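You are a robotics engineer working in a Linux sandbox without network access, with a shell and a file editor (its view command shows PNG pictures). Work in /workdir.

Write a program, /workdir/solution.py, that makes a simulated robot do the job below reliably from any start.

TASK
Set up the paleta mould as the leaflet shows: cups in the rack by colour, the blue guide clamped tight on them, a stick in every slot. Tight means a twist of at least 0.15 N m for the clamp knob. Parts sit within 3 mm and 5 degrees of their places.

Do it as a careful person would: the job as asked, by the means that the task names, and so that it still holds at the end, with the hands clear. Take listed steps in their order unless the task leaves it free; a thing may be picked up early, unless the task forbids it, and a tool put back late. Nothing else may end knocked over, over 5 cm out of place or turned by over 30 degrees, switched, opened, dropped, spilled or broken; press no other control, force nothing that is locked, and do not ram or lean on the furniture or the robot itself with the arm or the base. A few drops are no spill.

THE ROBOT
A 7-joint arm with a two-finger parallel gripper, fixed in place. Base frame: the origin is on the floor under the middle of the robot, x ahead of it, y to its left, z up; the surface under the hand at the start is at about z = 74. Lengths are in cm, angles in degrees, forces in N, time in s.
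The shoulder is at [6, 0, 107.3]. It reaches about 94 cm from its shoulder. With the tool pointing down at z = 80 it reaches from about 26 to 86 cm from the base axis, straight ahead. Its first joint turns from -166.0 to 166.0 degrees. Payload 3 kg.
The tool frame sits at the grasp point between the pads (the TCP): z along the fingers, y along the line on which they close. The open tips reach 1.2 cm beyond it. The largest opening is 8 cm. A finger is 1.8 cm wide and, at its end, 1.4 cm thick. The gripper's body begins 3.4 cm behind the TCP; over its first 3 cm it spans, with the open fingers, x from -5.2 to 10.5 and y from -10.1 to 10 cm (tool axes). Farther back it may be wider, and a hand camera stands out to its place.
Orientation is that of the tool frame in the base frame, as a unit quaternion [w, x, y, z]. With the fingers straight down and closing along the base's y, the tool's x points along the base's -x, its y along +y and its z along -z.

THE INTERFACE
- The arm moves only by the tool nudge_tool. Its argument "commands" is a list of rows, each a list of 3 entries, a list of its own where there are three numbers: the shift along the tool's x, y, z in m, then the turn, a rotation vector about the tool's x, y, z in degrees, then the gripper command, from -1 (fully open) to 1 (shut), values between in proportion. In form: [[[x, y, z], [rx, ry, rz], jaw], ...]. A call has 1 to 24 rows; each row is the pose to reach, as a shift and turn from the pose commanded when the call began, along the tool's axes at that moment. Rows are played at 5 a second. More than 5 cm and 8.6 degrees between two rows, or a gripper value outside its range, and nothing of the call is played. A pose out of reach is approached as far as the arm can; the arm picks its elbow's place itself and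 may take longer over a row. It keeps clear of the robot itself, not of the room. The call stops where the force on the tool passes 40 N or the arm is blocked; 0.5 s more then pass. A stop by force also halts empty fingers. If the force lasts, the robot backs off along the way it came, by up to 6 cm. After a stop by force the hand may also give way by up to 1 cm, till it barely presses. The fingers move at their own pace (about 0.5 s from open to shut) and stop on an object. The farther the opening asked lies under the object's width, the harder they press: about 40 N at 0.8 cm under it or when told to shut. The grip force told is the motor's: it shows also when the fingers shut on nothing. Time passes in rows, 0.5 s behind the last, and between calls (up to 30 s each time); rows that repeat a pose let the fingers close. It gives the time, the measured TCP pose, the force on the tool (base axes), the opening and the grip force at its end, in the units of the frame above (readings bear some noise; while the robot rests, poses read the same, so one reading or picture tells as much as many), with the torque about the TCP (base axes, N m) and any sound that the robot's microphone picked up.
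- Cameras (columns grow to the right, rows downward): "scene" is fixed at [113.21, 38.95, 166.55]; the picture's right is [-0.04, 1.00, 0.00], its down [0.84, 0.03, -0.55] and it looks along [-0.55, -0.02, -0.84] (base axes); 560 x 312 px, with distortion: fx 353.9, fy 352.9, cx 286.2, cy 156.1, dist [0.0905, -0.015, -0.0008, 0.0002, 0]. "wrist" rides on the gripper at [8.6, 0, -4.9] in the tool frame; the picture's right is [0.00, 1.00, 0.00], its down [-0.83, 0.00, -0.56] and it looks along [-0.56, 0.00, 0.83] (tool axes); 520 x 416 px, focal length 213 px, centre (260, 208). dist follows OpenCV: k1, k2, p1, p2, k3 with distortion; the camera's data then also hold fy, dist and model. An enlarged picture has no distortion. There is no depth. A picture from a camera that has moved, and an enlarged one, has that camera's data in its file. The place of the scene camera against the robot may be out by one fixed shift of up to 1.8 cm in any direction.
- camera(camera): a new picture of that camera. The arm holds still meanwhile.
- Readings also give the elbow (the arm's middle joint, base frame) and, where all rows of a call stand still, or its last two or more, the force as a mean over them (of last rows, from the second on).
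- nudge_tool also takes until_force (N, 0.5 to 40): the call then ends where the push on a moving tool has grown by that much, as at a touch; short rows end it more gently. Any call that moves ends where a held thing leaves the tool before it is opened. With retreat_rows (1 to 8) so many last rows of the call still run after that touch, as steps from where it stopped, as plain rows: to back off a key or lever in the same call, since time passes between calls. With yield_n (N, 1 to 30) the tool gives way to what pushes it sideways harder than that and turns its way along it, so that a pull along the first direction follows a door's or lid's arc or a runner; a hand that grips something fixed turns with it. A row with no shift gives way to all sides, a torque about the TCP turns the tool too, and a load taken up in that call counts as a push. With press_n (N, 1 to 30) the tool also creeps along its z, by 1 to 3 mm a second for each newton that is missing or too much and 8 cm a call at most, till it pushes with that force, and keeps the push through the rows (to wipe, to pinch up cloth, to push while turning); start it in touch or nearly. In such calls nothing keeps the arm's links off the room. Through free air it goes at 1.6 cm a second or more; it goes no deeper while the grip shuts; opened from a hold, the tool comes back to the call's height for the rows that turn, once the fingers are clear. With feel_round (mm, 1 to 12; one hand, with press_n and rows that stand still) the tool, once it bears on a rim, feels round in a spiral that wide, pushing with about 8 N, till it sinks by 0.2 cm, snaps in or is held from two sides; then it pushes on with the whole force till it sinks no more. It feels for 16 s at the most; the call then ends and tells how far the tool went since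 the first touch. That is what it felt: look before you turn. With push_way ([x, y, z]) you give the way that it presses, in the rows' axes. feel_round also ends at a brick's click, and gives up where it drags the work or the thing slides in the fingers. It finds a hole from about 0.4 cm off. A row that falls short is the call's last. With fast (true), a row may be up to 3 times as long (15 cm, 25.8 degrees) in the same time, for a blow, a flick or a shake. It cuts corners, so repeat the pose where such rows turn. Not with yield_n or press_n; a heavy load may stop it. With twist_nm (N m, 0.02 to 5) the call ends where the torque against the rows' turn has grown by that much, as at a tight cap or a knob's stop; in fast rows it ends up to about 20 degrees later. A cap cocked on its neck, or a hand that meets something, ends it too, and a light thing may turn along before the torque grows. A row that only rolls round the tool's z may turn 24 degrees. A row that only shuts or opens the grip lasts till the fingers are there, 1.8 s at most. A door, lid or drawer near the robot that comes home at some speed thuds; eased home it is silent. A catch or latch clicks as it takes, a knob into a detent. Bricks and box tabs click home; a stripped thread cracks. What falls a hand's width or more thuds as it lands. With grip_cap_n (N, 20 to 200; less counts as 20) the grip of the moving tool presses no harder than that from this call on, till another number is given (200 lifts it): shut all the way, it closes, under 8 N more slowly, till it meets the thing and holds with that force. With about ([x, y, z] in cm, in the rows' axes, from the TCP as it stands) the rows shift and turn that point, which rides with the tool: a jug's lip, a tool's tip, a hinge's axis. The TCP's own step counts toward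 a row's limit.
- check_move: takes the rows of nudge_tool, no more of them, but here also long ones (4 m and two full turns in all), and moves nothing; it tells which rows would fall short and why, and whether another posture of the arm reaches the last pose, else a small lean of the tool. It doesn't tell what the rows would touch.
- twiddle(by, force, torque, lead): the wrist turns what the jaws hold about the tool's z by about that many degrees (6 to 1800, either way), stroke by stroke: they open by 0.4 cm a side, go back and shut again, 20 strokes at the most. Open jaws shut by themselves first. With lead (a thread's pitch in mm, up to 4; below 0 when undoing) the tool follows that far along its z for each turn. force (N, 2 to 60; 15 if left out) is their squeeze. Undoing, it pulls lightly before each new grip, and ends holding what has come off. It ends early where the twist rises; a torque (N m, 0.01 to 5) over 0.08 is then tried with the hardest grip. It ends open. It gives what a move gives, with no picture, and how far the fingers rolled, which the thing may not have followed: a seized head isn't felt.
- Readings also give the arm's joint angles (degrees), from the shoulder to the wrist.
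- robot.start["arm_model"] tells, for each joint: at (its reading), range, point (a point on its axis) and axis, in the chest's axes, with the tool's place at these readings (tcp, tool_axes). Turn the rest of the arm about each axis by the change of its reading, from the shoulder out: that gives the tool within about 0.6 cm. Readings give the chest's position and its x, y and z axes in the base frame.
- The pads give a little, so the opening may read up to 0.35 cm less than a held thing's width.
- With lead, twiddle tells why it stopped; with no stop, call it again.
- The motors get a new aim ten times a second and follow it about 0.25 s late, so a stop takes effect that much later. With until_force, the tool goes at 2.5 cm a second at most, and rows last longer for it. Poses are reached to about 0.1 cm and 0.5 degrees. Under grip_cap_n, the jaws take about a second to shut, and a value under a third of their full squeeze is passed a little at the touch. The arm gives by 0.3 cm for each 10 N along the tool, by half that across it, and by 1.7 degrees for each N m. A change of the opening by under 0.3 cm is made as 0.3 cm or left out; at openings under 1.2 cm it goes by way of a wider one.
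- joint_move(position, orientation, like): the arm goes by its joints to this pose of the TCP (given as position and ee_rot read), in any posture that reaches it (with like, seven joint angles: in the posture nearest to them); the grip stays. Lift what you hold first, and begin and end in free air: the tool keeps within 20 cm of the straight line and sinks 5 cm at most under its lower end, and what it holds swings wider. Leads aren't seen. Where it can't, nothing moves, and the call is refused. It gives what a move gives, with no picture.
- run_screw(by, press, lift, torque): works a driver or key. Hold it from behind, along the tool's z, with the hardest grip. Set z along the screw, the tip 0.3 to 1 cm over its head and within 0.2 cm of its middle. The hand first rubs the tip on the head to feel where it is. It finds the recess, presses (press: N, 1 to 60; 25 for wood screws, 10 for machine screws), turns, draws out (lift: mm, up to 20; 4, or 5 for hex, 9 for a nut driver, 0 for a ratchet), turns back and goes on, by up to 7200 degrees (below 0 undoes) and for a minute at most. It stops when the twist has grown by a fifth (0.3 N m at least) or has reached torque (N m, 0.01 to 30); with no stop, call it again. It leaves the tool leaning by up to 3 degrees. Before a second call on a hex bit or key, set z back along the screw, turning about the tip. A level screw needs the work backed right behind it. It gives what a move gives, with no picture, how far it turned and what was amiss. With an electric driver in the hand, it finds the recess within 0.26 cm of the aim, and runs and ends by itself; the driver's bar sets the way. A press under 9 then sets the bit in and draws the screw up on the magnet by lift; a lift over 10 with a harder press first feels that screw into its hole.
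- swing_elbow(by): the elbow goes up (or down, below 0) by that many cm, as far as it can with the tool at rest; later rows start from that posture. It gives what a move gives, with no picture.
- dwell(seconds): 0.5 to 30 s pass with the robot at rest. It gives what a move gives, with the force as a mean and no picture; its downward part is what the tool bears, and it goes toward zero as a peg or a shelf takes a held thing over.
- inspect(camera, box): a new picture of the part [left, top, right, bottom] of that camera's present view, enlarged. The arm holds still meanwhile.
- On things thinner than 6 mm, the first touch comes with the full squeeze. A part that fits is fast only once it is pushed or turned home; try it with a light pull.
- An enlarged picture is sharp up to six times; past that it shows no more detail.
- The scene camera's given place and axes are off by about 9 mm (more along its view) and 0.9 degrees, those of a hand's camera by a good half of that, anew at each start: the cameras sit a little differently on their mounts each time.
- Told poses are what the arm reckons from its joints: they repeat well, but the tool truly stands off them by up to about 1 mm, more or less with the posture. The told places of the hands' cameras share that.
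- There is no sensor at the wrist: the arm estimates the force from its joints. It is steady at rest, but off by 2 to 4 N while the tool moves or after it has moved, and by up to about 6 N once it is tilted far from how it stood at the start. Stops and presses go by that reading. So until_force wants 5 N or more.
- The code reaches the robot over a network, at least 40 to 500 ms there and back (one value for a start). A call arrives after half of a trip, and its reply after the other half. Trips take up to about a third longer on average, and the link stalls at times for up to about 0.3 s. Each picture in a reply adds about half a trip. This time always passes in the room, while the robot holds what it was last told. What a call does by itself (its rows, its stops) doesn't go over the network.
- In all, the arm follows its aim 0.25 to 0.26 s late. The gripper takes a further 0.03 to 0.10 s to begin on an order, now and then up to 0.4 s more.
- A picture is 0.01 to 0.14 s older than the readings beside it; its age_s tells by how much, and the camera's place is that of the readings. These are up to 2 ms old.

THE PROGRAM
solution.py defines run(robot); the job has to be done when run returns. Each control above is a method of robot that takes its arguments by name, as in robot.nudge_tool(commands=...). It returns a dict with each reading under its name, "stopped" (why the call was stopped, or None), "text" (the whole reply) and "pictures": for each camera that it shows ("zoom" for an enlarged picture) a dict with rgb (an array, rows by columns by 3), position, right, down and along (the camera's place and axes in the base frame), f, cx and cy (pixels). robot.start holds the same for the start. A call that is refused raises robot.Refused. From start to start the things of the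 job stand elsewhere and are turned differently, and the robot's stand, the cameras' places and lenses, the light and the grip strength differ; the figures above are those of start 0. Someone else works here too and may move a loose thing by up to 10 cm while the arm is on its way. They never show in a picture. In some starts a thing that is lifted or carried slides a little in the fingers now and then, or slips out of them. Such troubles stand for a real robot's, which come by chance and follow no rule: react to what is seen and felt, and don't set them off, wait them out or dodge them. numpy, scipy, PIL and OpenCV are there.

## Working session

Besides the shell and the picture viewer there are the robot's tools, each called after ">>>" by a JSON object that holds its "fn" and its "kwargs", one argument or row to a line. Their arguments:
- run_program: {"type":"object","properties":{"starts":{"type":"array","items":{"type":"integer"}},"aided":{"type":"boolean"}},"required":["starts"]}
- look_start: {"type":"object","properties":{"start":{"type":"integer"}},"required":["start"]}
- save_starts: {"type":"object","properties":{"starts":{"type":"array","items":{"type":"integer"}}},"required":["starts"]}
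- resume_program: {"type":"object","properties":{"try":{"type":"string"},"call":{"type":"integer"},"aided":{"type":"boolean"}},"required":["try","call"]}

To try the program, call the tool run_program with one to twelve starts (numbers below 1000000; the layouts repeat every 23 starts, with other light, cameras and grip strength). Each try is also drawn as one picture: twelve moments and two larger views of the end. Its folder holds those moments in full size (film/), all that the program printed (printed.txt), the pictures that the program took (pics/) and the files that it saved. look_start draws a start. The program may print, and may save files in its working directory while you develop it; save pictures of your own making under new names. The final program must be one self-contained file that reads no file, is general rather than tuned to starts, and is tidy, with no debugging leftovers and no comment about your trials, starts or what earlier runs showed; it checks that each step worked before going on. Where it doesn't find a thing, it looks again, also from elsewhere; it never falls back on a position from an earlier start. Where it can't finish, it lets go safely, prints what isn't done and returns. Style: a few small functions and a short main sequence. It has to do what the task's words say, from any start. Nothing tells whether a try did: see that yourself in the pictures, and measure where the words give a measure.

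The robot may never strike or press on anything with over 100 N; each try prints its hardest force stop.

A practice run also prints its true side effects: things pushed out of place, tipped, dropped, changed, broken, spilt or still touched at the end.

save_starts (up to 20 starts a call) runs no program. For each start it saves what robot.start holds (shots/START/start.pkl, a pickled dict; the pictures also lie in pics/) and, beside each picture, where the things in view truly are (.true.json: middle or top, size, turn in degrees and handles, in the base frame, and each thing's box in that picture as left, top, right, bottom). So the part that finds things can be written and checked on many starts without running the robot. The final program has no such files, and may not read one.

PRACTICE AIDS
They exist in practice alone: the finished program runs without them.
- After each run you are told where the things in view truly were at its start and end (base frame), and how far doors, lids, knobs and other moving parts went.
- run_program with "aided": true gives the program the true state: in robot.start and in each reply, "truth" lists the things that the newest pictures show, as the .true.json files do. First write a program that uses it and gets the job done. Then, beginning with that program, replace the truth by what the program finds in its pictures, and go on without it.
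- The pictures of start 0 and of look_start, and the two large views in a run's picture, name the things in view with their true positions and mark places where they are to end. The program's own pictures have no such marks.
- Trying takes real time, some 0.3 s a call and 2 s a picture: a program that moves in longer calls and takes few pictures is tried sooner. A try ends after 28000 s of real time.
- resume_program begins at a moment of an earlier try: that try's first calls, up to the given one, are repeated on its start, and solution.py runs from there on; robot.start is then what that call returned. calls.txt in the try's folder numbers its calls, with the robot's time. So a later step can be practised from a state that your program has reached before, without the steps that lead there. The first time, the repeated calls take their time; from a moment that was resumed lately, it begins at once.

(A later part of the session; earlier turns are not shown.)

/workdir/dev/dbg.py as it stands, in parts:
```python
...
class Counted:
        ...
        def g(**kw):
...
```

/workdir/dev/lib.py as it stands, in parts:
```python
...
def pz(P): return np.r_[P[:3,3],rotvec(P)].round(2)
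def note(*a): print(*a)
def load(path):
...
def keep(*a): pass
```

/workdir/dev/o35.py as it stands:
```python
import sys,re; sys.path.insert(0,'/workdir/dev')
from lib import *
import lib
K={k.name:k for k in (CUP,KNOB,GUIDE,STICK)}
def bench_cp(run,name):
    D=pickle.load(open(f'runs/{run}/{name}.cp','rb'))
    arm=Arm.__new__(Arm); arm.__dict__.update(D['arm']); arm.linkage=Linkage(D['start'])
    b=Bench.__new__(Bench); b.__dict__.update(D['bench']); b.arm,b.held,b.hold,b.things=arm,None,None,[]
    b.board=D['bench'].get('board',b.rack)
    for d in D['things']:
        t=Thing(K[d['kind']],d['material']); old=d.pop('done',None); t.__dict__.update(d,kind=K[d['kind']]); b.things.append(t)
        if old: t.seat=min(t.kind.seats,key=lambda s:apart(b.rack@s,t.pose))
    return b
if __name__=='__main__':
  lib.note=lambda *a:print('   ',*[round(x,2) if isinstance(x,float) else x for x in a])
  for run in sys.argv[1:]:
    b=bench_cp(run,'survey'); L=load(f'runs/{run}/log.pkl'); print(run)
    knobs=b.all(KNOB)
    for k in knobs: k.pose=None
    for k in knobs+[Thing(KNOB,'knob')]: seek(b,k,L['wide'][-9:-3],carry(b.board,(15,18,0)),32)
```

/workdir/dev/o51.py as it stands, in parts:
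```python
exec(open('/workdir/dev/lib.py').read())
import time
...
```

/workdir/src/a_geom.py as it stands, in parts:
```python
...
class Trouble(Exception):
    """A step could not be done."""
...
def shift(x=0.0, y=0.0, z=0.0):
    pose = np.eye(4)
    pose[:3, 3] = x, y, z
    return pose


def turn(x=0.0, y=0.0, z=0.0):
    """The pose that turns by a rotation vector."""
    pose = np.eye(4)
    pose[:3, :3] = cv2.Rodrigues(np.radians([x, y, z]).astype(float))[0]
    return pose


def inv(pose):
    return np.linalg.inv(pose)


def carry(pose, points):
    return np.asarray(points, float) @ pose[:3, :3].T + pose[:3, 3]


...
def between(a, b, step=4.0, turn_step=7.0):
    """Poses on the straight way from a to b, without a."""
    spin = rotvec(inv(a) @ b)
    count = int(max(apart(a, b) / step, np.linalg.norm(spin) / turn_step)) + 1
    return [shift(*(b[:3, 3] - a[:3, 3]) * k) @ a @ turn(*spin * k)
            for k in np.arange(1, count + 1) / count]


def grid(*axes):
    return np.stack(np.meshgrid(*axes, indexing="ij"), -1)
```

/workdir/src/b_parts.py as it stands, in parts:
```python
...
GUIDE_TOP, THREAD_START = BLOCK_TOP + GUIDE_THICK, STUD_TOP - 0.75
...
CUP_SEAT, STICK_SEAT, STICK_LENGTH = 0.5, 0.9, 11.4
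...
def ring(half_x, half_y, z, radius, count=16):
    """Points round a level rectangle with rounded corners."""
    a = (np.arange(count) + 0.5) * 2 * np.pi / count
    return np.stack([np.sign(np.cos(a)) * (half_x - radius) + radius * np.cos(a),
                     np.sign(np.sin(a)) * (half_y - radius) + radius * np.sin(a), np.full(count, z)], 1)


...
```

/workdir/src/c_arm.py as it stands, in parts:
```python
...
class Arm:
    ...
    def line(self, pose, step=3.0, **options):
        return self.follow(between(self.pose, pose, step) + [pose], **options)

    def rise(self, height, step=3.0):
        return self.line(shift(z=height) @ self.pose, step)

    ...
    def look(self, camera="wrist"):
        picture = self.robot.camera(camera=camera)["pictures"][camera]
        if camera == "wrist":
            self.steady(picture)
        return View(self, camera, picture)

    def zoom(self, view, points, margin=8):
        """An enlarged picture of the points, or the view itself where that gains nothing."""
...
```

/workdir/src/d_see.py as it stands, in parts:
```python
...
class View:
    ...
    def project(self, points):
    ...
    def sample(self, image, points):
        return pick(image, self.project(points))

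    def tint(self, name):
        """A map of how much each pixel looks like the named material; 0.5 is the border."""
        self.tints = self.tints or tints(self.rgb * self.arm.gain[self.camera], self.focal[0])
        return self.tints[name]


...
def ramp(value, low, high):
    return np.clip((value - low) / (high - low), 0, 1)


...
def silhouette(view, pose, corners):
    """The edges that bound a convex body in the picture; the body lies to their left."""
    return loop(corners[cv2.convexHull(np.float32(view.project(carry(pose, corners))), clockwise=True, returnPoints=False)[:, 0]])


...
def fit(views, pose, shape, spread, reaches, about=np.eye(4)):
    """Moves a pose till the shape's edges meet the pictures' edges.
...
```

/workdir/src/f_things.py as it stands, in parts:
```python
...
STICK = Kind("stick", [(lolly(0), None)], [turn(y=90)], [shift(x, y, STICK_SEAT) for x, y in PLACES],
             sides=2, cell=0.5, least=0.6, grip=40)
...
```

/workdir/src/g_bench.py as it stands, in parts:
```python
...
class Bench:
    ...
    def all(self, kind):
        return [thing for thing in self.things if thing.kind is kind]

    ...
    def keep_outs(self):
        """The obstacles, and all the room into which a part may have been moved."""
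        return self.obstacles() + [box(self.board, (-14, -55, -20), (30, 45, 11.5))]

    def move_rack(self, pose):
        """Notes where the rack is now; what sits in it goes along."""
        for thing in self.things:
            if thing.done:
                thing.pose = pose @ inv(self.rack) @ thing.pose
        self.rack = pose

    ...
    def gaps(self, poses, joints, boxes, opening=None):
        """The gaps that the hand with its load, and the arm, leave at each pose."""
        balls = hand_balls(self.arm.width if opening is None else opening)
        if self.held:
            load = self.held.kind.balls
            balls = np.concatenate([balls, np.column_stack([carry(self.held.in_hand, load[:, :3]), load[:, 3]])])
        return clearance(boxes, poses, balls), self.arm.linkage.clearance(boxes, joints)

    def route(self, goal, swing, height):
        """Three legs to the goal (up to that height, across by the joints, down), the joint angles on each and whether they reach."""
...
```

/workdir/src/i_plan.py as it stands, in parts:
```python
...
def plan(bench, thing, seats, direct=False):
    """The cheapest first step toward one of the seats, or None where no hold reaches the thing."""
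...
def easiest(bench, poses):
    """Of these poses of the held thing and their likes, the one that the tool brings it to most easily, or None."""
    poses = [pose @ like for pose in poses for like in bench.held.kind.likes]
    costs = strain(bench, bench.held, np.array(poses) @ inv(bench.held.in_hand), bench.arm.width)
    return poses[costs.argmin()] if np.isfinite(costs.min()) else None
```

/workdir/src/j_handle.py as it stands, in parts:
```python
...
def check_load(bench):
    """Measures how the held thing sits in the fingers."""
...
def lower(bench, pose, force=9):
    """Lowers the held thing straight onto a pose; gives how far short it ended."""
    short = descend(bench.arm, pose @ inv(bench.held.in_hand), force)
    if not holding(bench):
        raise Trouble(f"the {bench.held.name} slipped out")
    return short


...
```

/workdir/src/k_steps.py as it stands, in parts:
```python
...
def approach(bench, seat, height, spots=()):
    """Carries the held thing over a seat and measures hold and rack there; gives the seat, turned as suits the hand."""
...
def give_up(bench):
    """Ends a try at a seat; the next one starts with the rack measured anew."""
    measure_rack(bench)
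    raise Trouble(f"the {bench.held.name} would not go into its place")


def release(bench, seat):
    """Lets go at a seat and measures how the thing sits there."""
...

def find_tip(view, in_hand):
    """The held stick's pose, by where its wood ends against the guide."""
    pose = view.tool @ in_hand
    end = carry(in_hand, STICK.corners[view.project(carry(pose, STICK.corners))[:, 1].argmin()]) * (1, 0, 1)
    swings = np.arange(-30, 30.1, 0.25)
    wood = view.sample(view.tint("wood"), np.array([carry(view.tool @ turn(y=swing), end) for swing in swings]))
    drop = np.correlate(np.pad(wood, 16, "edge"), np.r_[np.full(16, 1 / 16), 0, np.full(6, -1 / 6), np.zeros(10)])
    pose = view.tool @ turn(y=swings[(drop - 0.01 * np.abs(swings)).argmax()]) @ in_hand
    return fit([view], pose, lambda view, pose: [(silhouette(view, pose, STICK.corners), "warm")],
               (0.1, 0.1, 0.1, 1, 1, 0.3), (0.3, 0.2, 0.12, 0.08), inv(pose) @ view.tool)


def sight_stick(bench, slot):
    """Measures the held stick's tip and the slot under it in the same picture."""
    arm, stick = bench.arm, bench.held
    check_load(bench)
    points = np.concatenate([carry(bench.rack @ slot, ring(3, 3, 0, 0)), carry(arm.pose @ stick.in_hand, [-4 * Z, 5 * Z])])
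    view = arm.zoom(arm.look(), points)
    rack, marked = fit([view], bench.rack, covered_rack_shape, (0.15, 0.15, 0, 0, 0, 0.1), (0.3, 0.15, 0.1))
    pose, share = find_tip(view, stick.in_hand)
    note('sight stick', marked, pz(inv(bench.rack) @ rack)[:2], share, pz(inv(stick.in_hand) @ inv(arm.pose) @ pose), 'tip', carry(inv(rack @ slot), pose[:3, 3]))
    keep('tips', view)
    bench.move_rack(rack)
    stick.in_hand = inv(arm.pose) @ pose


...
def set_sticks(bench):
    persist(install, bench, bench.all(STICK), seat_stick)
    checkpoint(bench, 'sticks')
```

```bash
cd /workdir && cp src/k_steps.py /tmp/k_old.py && python3 - <<'EOF'
import sys; sys.path.insert(0,'/workdir/dev'); from ed import *
between('k_steps','def find_tip(','def set_sticks(','''def find_tip(view, in_hand):
    """The held stick's pose, by where its strip of wood ends in the picture, and how clearly it ends there."""
    corners = carry(in_hand, STICK.corners)
    end = corners[view.project(carry(view.tool, corners))[:, 1].argmin()] * (1, 0, 1)
    across = grid(np.linspace(-0.2, 0.2, 5), np.array([0, -1, 1]) * (0.7 if abs(in_hand[1, 1]) > 0.7 else 0.3)).sum(-1)
    swings = np.arange(-30, 30.1, 0.25)
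    points = np.array([carry(view.tool @ turn(y=swing), end + across[..., None] * Y) for swing in swings])
    colours = view.sample(view.tint("any"), points)
    contrast = np.linalg.norm(colours[:, :, 1:] - colours[:, :, :1], axis=-1).min(-1)
    strip = (view.sample(view.tint("wood"), points[:, :, 0]) * ramp(contrast, 0.02, 0.08)).max(1)
    drop = np.correlate(np.pad(strip, 16, "edge"), np.r_[np.full(16, 1 / 16), 0, np.full(16, -1 / 16)])
    best = (drop - 0.01 * np.abs(swings)).argmax()
    pose = view.tool @ turn(y=swings[best]) @ in_hand
    return fit([view], pose, lambda view, pose: [(silhouette(view, pose, STICK.corners), "warm")],
               (0.1, 0.1, 0.1, 1, 1, 0.3), (0.3, 0.2, 0.12, 0.08), inv(pose) @ view.tool)[0], drop[best]


def sight_stick(bench, slot, touching=False):
    """Measures the held stick's tip and the slot in the same picture; a tip that touches the guide shows how far off it is."""
    arm, stick = bench.arm, bench.held
    check_load(bench)
    points = np.concatenate([carry(bench.rack @ slot, ring(3, 3, 0, 0)), carry(arm.pose @ stick.in_hand, [-4 * Z, 5 * Z])])
    view = arm.zoom(arm.look(), points)
    rack, marked = fit([view], bench.rack, covered_rack_shape, (0.15, 0.15, 0, 0, 0, 0.1), (0.3, 0.15, 0.1))
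    pose, clearness = find_tip(view, stick.in_hand)
    note('sight stick', marked, pz(inv(bench.rack) @ rack)[:2], clearness, pz(inv(stick.in_hand) @ inv(arm.pose) @ pose), 'tip', carry(inv(rack @ slot), pose[:3, 3]), touching)
    keep('tips', view)
    if clearness < 0.3:
        raise Trouble("the held stick's tip is not to be seen")
    ray, height = pose[:3, 3] - view.pose[:3, 3], pose[2, 3] - (rack @ slot)[2, 3]
    bench.move_rack(rack)
    stick.in_hand = inv(arm.pose) @ shift(*-ray * height / ray[2] * (touching and abs(height) < 0.9)) @ pose


def seat_stick(bench, seat):
    arm, stick, drop = bench.arm, bench.held, bench.hold.drop
    seat = shift(z=-drop) @ approach(bench, shift(z=drop) @ seat, GUIDE_TOP - STICK_SEAT - drop + 2)
    slot = shift(z=GUIDE_TOP - STICK_SEAT) @ seat
    for dx in 0.07 * np.array([0, 0, 1, -1, 2, -2, 3, -3, 4, -4]):
        for _ in range(4):
            sight_stick(bench, slot)
            miss = carry(inv(bench.rack @ slot @ shift(dx)) @ arm.pose, stick.in_hand[:3, 3])
            if abs(miss[0]) < 0.04 and abs(miss[1]) < 0.15 and miss[2] < 1.2:
                break
            arm.line(bench.rack @ slot @ shift(dx, 0, 0.8) @ inv(stick.in_hand))
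        if lower(bench, bench.rack @ seat @ shift(dx, 0, drop), 6) < 1.2:
            return release(bench, seat)
        if drop:
            sight_stick(bench, slot, touching=True)
        arm.rise(1)
    give_up(bench)


''')
EOF
cat > /tmp/t.py <<'EOF'
exec(open('/workdir/dev/lib.py').read()); new=find_tip
s=open('/tmp/k_old.py').read(); exec(s[s.index('def find_tip('):s.index('def sight_stick(')]); old=find_tip
for run in ('039_start21','034_start0','029_start9','028_start14','029_start18'):
    L=load(f'runs/{run}/log.pkl'); D=[]
    for v in L['tips']:
        (a,sh),(b,c)=old(v,v.held[2]),new(v,v.held[2]); d=np.linalg.norm(a[:3,3]-b[:3,3]); D.append((d,c))
        if d>0.06 or c<0.6: print('  ',v.n,'d %.2f old share %.2f clear %.2f'%(d,sh,c),(inv(v.tool@v.held[2])@b)[:3,3].round(2))
    print(run,len(D),np.median(D,0))
EOF
python3 /tmp/t.py | head -40
cat > /tmp/t2.py <<'EOF'
exec(open('/workdir/dev/o35.py').read().split("if __name__")[0])
L=load('runs/039_start21/log.pkl')
def P(v): return shift(*v[:3])@turn(*v[3:])
for n,sp,ap,seat in ((1355,[-6.91,22.79,0.02,71.12,67.76,-71.45],[-7.1,18.45,4.98,101.3,-106.3,36.98],3),(1566,[4,3.05,7.4,0.45,130.7,0.18],[6.95,3.11,9.77,-179.88,0.27,0.9],5)):
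    b=bench_cp('034_start21','knobs'); S=b.all(STICK); s=S[3]; b.things=[t for t in b.things if t.kind is not STICK or t is s]
    s.pose=b.rack@P(sp); st=plan(b,s,[STICK.seats[seat]]); arm=b.arm; arm.pose=b.rack@P(ap); arm.joints=np.array([j for j in L['joints'] if j[0]<=n][-1][4]); arm.width=.94; print(n,arm.joints,pz(st.hold.pose))
    b.held,b.hold=s,st.hold; s.in_hand=inv(st.hold.pose)
    pose=easiest(b,[b.rack@shift(z=st.hold.drop)@st.seat]); goal=shift(z=GUIDE_TOP-STICK_SEAT-st.hold.drop+2)@pose@inv(s.in_hand)
    for h in (12,21,27,34):
        legs,J,r=b.route(goal,0,min(arm.pose[2,3],goal[2,3])+h); G=[np.array(b.gaps(*leg,b.keep_outs())).T for leg in zip(legs,J)]
        print(h,r,J[1][0].round(),J[1][-1].round(),G[0][0].round(1),*[g.min(0).round(1) for g in G])
EOF
python3 /tmp/t2.py
```

```text
   1508 d 1.16 old share 0.17 clear 1.00 [-0.13 -0.09 -0.02]
   1511 d 1.57 old share 0.12 clear 0.99 [ 1.2  -0.03  0.17]
   1514 d 2.00 old share 0.10 clear 1.00 [ 1.54 -0.03  0.26]
   1517 d 2.44 old share 0.10 clear 1.00 [ 1.98 -0.02  0.38]
039_start21 58 [0. 1.]
   778 d 0.07 old share 0.74 clear 1.00 [ 0.   -0.17 -0.01]
034_start0 20 [0. 1.]
029_start9 23 [0. 1.]
   965 d 0.10 old share 0.47 clear 0.92 [ 0.02 -0.06 -0.  ]
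028_start14 21 [0. 1.]
029_start18 28 [0. 1.]
1355 [ 76.8  37.4   0.6 107.2 -35.6  65.9 -30.8] [ -1.32   0.     8.72   0.   130.     0.  ]
12 False [ 78.  25.   0. 108. -32.  76. -37.] [  45.   69.    0.   31.    0.  136. -180.] [-7.9  1.9] [-7.9  1.9] [-2.3  4.7] [0.6 4.7]
21 False [ 79.  17.   0. 105. -31.  85. -42.] [  45.   90.    0.   31.    0.  162. -179.] [-7.9  1.9] [-7.9  1.9] [-12.7 -14.3] [  0.6 -14.3]
27 False [ 79.  14.   0. 101. -31.  91. -46.] [  27.   77.    0.   56. -172.  219.   15.] [-7.9  1.9] [-7.9  1.9] [ 1.3 -6.3] [ 0.6 -6.3]
34 False [ 80.  12.   0.  94. -31. 100. -50.] [  49.  116.    0.   31. -104.  176.   93.] [-7.9  1.9] [-7.9  1.9] [-18.4 -20.4] [  0.6 -17.6]
1566 [  49.2   33.7    1.4  104.8   -0.9   42.1 -173.7] [ -1.32   0.     8.72   0.   130.     0.  ]
12 False [  50.   23.    0.  102.    0.   55. -174.] [  49.   73.    0.   31.    5.  141. -173.] [-8.5 10.7] [-8.5 10.7] [-4.6  3.7] [0.6 3.7]
21 False [  50.   18.    0.   96.    0.   67. -174.] [ 35. 124.   0.  31. 100. 182. -78.] [-8.5 10.7] [-8.5 10.7] [-19.  -20.8] [  0.6 -16.4]
27 False [  50.   17.    0.   89.    0.   75. -174.] [ 47.  68.   0.  54. 180. 216.   4.] [-8.5 10.7] [-8.5 10.7] [9.7 5.6] [  0.6 -19.9]
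34 False [  50.   17.    0.   78.    0.   85. -174.] [ 48.  36.   0. 100. 188. 218.  11.] [-8.5 10.7] [-8.5 10.7] [17.4 12.7] [  0.6 -19.5]
```

```bash
cd /workdir && ls src dev && wc -l src/*.py && cat src/a_geom.py src/b_parts.py src/c_arm.py
```

```text
dev:
ba0.py
ba1.py
c0.npy
col.py
dbg.py
ed.py
ev.sh
g1.py
g2.py
g3.py
geo.py
lib.py
loadset.py
m.py
mk
mont.py
o1.py
o10.py
o11.py
o12.py
o13.py
o14.py
o15.py
o16.py
o17.py
o18.py
o19.py
o2.py
o20.py
o21.py
o22.py
o23.py
o24.py
o25.py
o26.py
o27.py
o28.py
o3.py
o30.py
o31.py
o32.py
o33.py
o34.py
o35.py
o36.py
o37.py
o38.py
o39.py
o4.py
o40.py
o41.py
o42.py
o43.py
o44.py
o45.py
o46.py
o47.py
o48.py
o49.py
o5.py
o50.py
o51.py
o52.py
o53.py
o6.py
o7.py
o8.py
o9.py
pm.py
sh.sh
shots.py
st.py
stickposes.pkl
t1.py
t10.py
t11.py
t2.py
t3.py
t4.py
t5.py
t6.py
t7.py
t8.py
t9.py
tab.py

src:
a_geom.py
b_parts.py
c_arm.py
d_see.py
e_survey.py
f_things.py
f_u_sticks.py
g_bench.py
h_find.py
i_plan.py
j_handle.py
k_steps.py
    88 src/a_geom.py
    72 src/b_parts.py
   193 src/c_arm.py
   207 src/d_see.py
   152 src/e_survey.py
   234 src/f_things.py
   127 src/f_u_sticks.py
   109 src/g_bench.py
   217 src/h_find.py
   194 src/i_plan.py
   291 src/j_handle.py
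   201 src/k_steps.py
  2085 total
"""Sets up the paleta mould: cups by colour, guide, two clamp knobs, eight sticks.

Lengths are in cm and angles in degrees; poses are 4x4 matrices in the base frame.
"""
import copy
import itertools
from collections import namedtuple

import cv2
import numpy as np
from scipy.ndimage import binary_fill_holes
from scipy.optimize import least_squares
from scipy.spatial import ConvexHull
from scipy.spatial.transform import Rotation

X, Y, Z = np.eye(3)


class Trouble(Exception):
    """A step could not be done."""


class Lost(Trouble):
    """A thing was not found."""


# ---------------------------------------------------------------- poses

def shift(x=0.0, y=0.0, z=0.0):
    pose = np.eye(4)
    pose[:3, 3] = x, y, z
    return pose


def turn(x=0.0, y=0.0, z=0.0):
    """The pose that turns by a rotation vector."""
    pose = np.eye(4)
    pose[:3, :3] = cv2.Rodrigues(np.radians([x, y, z]).astype(float))[0]
    return pose


def inv(pose):
    return np.linalg.inv(pose)


def carry(pose, points):
    return np.asarray(points, float) @ pose[:3, :3].T + pose[:3, 3]


def rotvec(pose):
    return Rotation.from_matrix(pose[:3, :3]).as_rotvec(degrees=True)


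def unit(v):
    return v / np.maximum(np.linalg.norm(v, axis=-1, keepdims=True), 1e-9)


def angle(a, b):
    return np.degrees(np.arccos(np.clip(unit(a) @ unit(b), -1, 1)))


def heading(v):
    return np.degrees(np.arctan2(v[1], v[0]))


def apart(a, b):
    return np.linalg.norm(a[:3, 3] - b[:3, 3])


def level(point, yaw):
    return shift(*point) @ turn(z=yaw)


def downward(point, yaw, lean=0.0):
    """A tool pose whose camera looks toward yaw; with lean > 0 the fingers point that way too."""
    return level(point, yaw) @ turn(y=180 - lean)


def between(a, b, step=4.0, turn_step=7.0):
    """Poses on the straight way from a to b, without a."""
    spin = rotvec(inv(a) @ b)
    count = int(max(apart(a, b) / step, np.linalg.norm(spin) / turn_step)) + 1
    return [shift(*(b[:3, 3] - a[:3, 3]) * k) @ a @ turn(*spin * k)
            for k in np.arange(1, count + 1) / count]


def grid(*axes):
    return np.stack(np.meshgrid(*axes, indexing="ij"), -1)


# ---------------------------------------------------------------- what the things look like
# The rack's frame lies on the board, under the rack's middle: x toward its label, y along it.
# The board's frame is that of a rack in its usual place.

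BOARD_HEIGHT = 75.2
TABLE_DROP = 1.2
TABLE = (-32.0, -60.0, -6.0), (48.0, 60.0, -TABLE_DROP)
BOARD = (-11.0, -39.9, -TABLE_DROP), (21.8, 39.9, 0.0)
RACK_BOXES = [((-6.0, -15.4, 0), (6.0, 15.4, 0.3)), ((-5.2, -13.2, 0), (5.2, 13.2, 6.2)),
              ((-5.2, 13.1, 0), (5.2, 15.3, 9.3)), ((-5.2, -15.3, 0), (5.2, -13.1, 9.3)),
              ((-0.3, 13.9, 9), (0.3, 14.5, 11.5)), ((-0.3, -14.5, 9), (0.3, -13.9, 11.5))]
SUPPORTS = [((10.0, y - 0.6, 0), (18.0, y + 0.6, 1.2)) for y in (-9.5, 9.5)]
COLUMNS = (-9.3, -3.1, 3.1, 9.3)
PLACES = [(x, y) for y in COLUMNS for x in (-2.6, 2.6)]
STUDS = (-14.2, 14.2)
WINDOW_TOP, BLOCK_TOP, STUD_TOP = 6.15, 9.3, 11.5
GUIDE_THICK = 0.8
GUIDE_TOP, THREAD_START = BLOCK_TOP + GUIDE_THICK, STUD_TOP - 0.75
DOTS = np.array([(x, y + side, 0) for x in (-2.4, 2.4) for y in COLUMNS for side in (-1.55, 1.55)])
HOLDER = (-4.8, -8.4, 0.0), (4.8, 8.4, 3.0)
HOLDER_PLACE, GUIDE_PLACE = (2.5, 29.8, 0.0), (14.0, 0.0, 2.0)
POCKETS = [(x, y) for y in (-6.3, -2.1, 2.1, 6.3) for x in (-3.0, 3.0)]
LEAFLET_WIDTH, LEAFLET_HEIGHT, LEAFLET_LEAN = 42.0, 29.9, 30.0
PADS = np.array([(0.9, -4.9, 1.04), (0.9, 4.9, 1.04)])
FINGERTIP = np.array([-0.9, 0.0, 1.1])
WOOD = np.array([190.0, 157.0, 112.0])
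MARGIN = 0.65
CELL = 0.5
CUP_SEAT, STICK_SEAT, STICK_LENGTH = 0.5, 0.9, 11.4
KNOB_TWIST = 0.3
COLOURS = ("red", "yellow", "green", "purple")


def outline(half_x, half_y, z=0.0, x=0.0, y=0.0):
    """The four edges of a level rectangle, each as its two ends, counter-clockwise."""
    return loop(np.array([(x + a * half_x, y + b * half_y, z) for a, b in ((1, 1), (-1, 1), (-1, -1), (1, -1))]))


def ring(half_x, half_y, z, radius, count=16):
    """Points round a level rectangle with rounded corners."""
    a = (np.arange(count) + 0.5) * 2 * np.pi / count
    return np.stack([np.sign(np.cos(a)) * (half_x - radius) + radius * np.cos(a),
                     np.sign(np.sin(a)) * (half_y - radius) + radius * np.sin(a), np.full(count, z)], 1)


def loop(points):
    return np.stack([points, np.roll(points, -1, 0)], 1)


def lathe(*profile):
    return np.concatenate([ring(radius, radius, z, radius, 24) for radius, z in profile])


def prism(half_x, half_y, radius, *heights):
    return np.concatenate([ring(half_x, half_y, z, radius) for z in heights])


def box(pose, low, high):
    """An obstacle: the pose of its middle and its half sizes."""
    low, high = np.array(low, float), np.array(high, float)
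    return pose @ shift(*(low + high) / 2), (high - low) / 2


RACK_EDGES = np.concatenate([outline(1.25, 2.54, WINDOW_TOP, x, y) for x, y in PLACES]
                            + [outline(5.0, 1.08, BLOCK_TOP, 0, y) for y in STUDS])
BOARD_EDGES = outline(16.4, 39.9, 0, 5.4)
STUD = lathe((0.3, BLOCK_TOP), (0.3, STUD_TOP - 0.1), (0.2, STUD_TOP))
HOLDER_EDGES = outline(4.8, 8.4, 3.0)
LEAFLET_FACE = shift(z=0.6) @ turn(y=-LEAFLET_LEAN) @ shift(z=LEAFLET_HEIGHT / 2) @ turn(y=90)
LEAFLET_EDGES = carry(LEAFLET_FACE, outline(LEAFLET_HEIGHT / 2, LEAFLET_WIDTH / 2))


# ---------------------------------------------------------------- the arm's shape and reach

def hand_balls(opening):
    """Balls (x, y, z, radius) in the tool's frame that stand for fingers, body, camera and mount."""
    balls = []
    for side in (-1, 1):
        pad = opening / 2
        balls += [(x, side * (pad + y), z, 0.4) for x in (-0.5, 0.5) for y in (0.4, 1.0) for z in (0.8, 0.2, -0.4)]
        balls += [(x, side * (pad + y), z, 0.55) for x in (-0.45, 0.45) for y, z in ((1.4, -1.3), (2.0, -2.3), (2.1, -3.1))]
    balls += [(x, y, -4.3, 0.95) for x in (-1.15, 1.15) for y in np.linspace(-9.1, 9.1, 15)]
    balls += [(0, y, z, 2.6) for y in np.linspace(-7.6, 7.6, 7) for z in (-6.3, -9.0)]
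    balls += [(x, y, z, 0.6) for x in (-4.75, -3.5) for y in (-1.05, 0, 1.05) for z in (-5.2, -8.0)]
    balls += [(9.3, 0, -6.3, 1.85), (6.8, 0, -7.8, 1.0), (5.0, 0, -8.7, 1.0)]
    balls += [(0, 0, -13.0, 4.7), (0, -6.0, -13.0, 3.6), (0, 8.5, -12.0, 2.2)]
    return np.array(balls)


def distance_to(boxes, points):
    """The signed distance of each point to the nearest box."""
    nearest = np.full(points.shape[:-1], 99.0)
    for pose, half in boxes:
        out = np.abs((points - pose[:3, 3]) @ pose[:3, :3]) - half
        nearest = np.minimum(nearest, np.linalg.norm(np.maximum(out, 0), axis=-1) + np.minimum(out.max(-1), 0))
    return nearest


def clearance(boxes, poses, balls):
    """For each pose, the least gap between the balls that ride on it and the boxes."""
    poses = np.asarray(poses)
    points = balls[:, :3] @ poses[:, :3, :3].transpose(0, 2, 1) + poses[:, None, :3, 3]
    return (distance_to(boxes, points) - balls[:, 3]).min(1)


class Linkage:
    """Forward and inverse kinematics for many postures at once."""

    def __init__(self, start):
        model = start["arm_model"]
        chest = shift(*start["chest position"])
        chest[:3, :3] = np.transpose(start["chest axes"])
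        self.points = carry(chest, model["point"])
        self.axes = unit(np.array(model["axis"]) @ chest[:3, :3].T)
        self.at, self.range = np.array(model["at"]), np.array(model["range"])
        self.tool = shift(*carry(chest, model["tcp"]))
        self.tool[:3, :3] = Rotation.from_matrix(chest[:3, :3] @ np.transpose(model["tool_axes"])).as_matrix()
        self.shoulder = self.points[1]
        p, a = self.points, self.axes
        forearm = [(22, 0, 5.8), (18, 4.5, 4.8), (13, 7.5, 3.4), (8, 8.5, 3.4), (12, 3, 4.0), (0, 7.5, 5.0), (0, 4, 5.2)]
        elbow = np.array([p[3] + side * a[3] for side in (-5.6, 0, 5.6)])
        rims = [p[3] + side * a[3] + x * a[2] + y * np.cross(a[2], a[3]) for side in (-8.5, 8.5) for x, y, _ in ring(3.3, 3.3, 0, 3.3, 10)]
        self.balls = {
            2: [(*p[2] - d * a[2], 5.8) for d in (1, 7, 13, 19)] + [(*rim, 2.3) for rim in rims]
            + [(*ball + share * (p[2] - 13 * a[2] - ball), 5.5) for ball in elbow for share in (0, 0.25, 0.5)],
            3: [(*ball + share * (p[4] - 26 * a[4] - ball), 5.5) for ball in elbow for share in (0.25, 0.5, 1)],
            4: [(*p[4] - d * a[4] + side * a[5], radius) for d, side, radius in forearm],
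            5: [(*p[4], 4.9), (*(p[4] + p[6] - 10.7 * a[6]) / 2, 4.9)] + [(*p[6] - d * a[6], 4.6) for d in (7, 11, 15)]}

    def frames(self, joints):
        """How each link has moved since the start, for rows of joint angles."""
        moved, frames = np.eye(4), []
        for i in range(7):
            spin = Rotation.from_rotvec(np.outer(joints[:, i] - self.at[i], self.axes[i]), degrees=True).as_matrix()
            step = np.tile(np.eye(4), (len(joints), 1, 1))
            step[:, :3, :3], step[:, :3, 3] = spin, self.points[i] - spin @ self.points[i]
            moved = moved @ step
            frames.append(moved)
        return frames

    def poses(self, joints):
        return self.frames(joints)[6] @ self.tool

    def spans(self, poses):
        """Whether the stretched arm is long enough for each tool pose."""
        shoulder, elbow, wrist = self.points[[1, 3, 4]]
        x, y, z = carry(inv(self.tool), wrist)
        here = (np.linalg.inv(poses) @ np.append(self.shoulder, 1)).T
        return np.hypot(np.hypot(*here[:2]) - np.hypot(x, y), here[2] - z) < np.linalg.norm([elbow - shoulder, wrist - elbow], axis=1).sum()

    def solve(self, poses, swing=0.0, care=1.0):
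        """The joint angles for each tool pose, with the elbow up or swung aside by that much, and whether they reach it.

        Care scales the room that is kept from the joints' limits.
        """
        poses = np.asarray(poses)
        bearing = np.degrees(np.arctan2(*(poses[:, :3, 3] - self.shoulder).T[1::-1]))
        joints = np.tile([0.0, 30, 0, 95, 0, 55, 0], (len(poses), 1))
        joints[:, 2], joints[:, 4] = swing, -swing
        joints[:, 0] = bearing - joints[:, 2] / 6
        joints[:, 6] = bearing - np.degrees(np.arctan2(-poses[:, 0, 1], poses[:, 1, 1]))
        free = [0, 1, 3, 4, 5, 6]
        for damping in np.geomspace(8, 0.02, 22):
            frames = self.frames(joints)
            now = frames[6] @ self.tool
            spin = Rotation.from_matrix(poses[:, :3, :3] @ now[:, :3, :3].transpose(0, 2, 1)).as_rotvec()
            miss = np.concatenate([poses[:, :3, 3] - now[:, :3, 3], 20 * spin], 1)
            axes = np.stack([frames[i][:, :3, :3] @ self.axes[i] for i in free], 1)
            pivots = np.stack([frames[i][:, :3, :3] @ self.points[i] + frames[i][:, :3, 3] for i in free], 1)
            rates = np.concatenate([np.cross(axes, now[:, None, :3, 3] - pivots), 20 * axes], 2)
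            step = np.linalg.solve(rates @ rates.transpose(0, 2, 1) + damping ** 2 * np.eye(6), rates @ miss[..., None])
            joints[:, free] += np.clip(np.degrees(step[..., 0]), -25, 25)
            joints[:, 3] = np.maximum(joints[:, 3], 31)
        joints[:, 6] = (joints[:, 6] - self.range[6].mean() + 180) % 360 + self.range[6].mean() - 180
        spare = care * np.array([8, 3, 0, 12, 40, 12, 12])
        inside = (joints > self.range[:, 0] + spare) & (joints < self.range[:, 1] - spare)
        return joints, (np.linalg.norm(miss, axis=1) < 0.05) & inside.all(1)

    def clearance(self, boxes, joints):
        frames = self.frames(joints)
        return np.min([clearance(boxes, frames[i], np.array(balls)) for i, balls in self.balls.items()], 0)


# ---------------------------------------------------------------- moving and looking

class Arm:
    """The robot, in absolute poses, with its corrected cameras."""

    def __init__(self, robot):
        self.robot = robot
        self.linkage = Linkage(robot.start)
        self.opening = 8.0
        self.mounts = []
        self.skew = {"wrist": np.eye(4), "scene": np.eye(4)}
        self.gain = {"wrist": np.ones(3), "scene": np.ones(3)}
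        self.note(robot.start)
        self.steady(robot.start["pictures"]["wrist"])

    def note(self, reply):
        w, x, y, z = reply["ee_rot"]
        self.pose = shift(*reply["position"])
        self.pose[:3, :3] = Rotation.from_quat([x, y, z, w]).as_matrix()
        self.joints, self.width = np.array(reply["joint angles"]), reply["width"]
        self.force, self.steadied = np.array(reply["force"]), False
        return reply

    def steady(self, picture):
        """Takes the tool's pose from the hand camera's place, which is told with less noise."""
        camera = camera_pose(picture)
        if not self.steadied:
            self.mounts.append(inv(self.pose) @ camera)
        mount = np.mean(self.mounts, 0)
        mount[:3, :3] = Rotation.from_matrix(mount[:3, :3]).as_matrix()
        self.pose, self.steadied = camera @ inv(mount), True

    def follow(self, poses, **options):
        """Moves through the poses; gives the reason for a stop, or None."""
        for first in range(0, len(poses), 24):
            steps = [inv(self.pose) @ pose for pose in poses[first:first + 24]]
            rows = [[(step[:3, 3] / 100).tolist(), rotvec(step).tolist(), 1 - self.opening / 4] for step in steps]
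            reply = self.note(self.robot.nudge_tool(commands=rows, **options))
            if reply["stopped"]:
                return reply["stopped"]
        return None

    def line(self, pose, step=3.0, **options):
        return self.follow(between(self.pose, pose, step) + [pose], **options)

    def rise(self, height, step=3.0):
        return self.line(shift(z=height) @ self.pose, step)

    def jaws(self, opening, **options):
        self.opening = float(np.clip(opening, 0, 8))
        self.follow([self.pose] * 3, **options)

    def pose_elbow(self, swing, slack=5):
        """Brings the elbow to that swing in small steps, with the tool at rest in free air."""
        pose = self.pose
        x, y, z, w = Rotation.from_matrix(pose[:3, :3]).as_quat()
        for _ in range(7):
            change = swing - self.joints[2]
            (like,), (reached,) = self.linkage.solve([pose], self.joints[2] + np.clip(1.1 * change, -22, 22), 0.3)
            if abs(change) < slack or not reached:
                return
            self.note(self.robot.joint_move(position=pose[:3, 3].tolist(), orientation=[w, x, y, z], like=like.tolist()))

    def look(self, camera="wrist"):
        picture = self.robot.camera(camera=camera)["pictures"][camera]
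        if camera == "wrist":
            self.steady(picture)
        return View(self, camera, picture)

    def zoom(self, view, points, margin=8):
        """An enlarged picture of the points, or the view itself where that gains nothing."""
        size = np.array(view.rgb.shape[1::-1])
        pixels = view.project(np.reshape(points, (-1, 3)))
        low, high = np.clip(pixels.min(0) - margin, 0, size), np.clip(pixels.max(0) + margin, 0, size)
        if (high - low).min() < 4 or ((high - low) / size).max() > 0.85:
            return view
        half = np.maximum((high - low) / 2, size / 12)
        middle = np.clip((low + high) / 2, half, size - half)
        frame = [int(v) for v in (*middle - half, *middle + half)]
        return View(self, view.camera, self.robot.inspect(camera=view.camera, box=frame)["pictures"]["zoom"])
```

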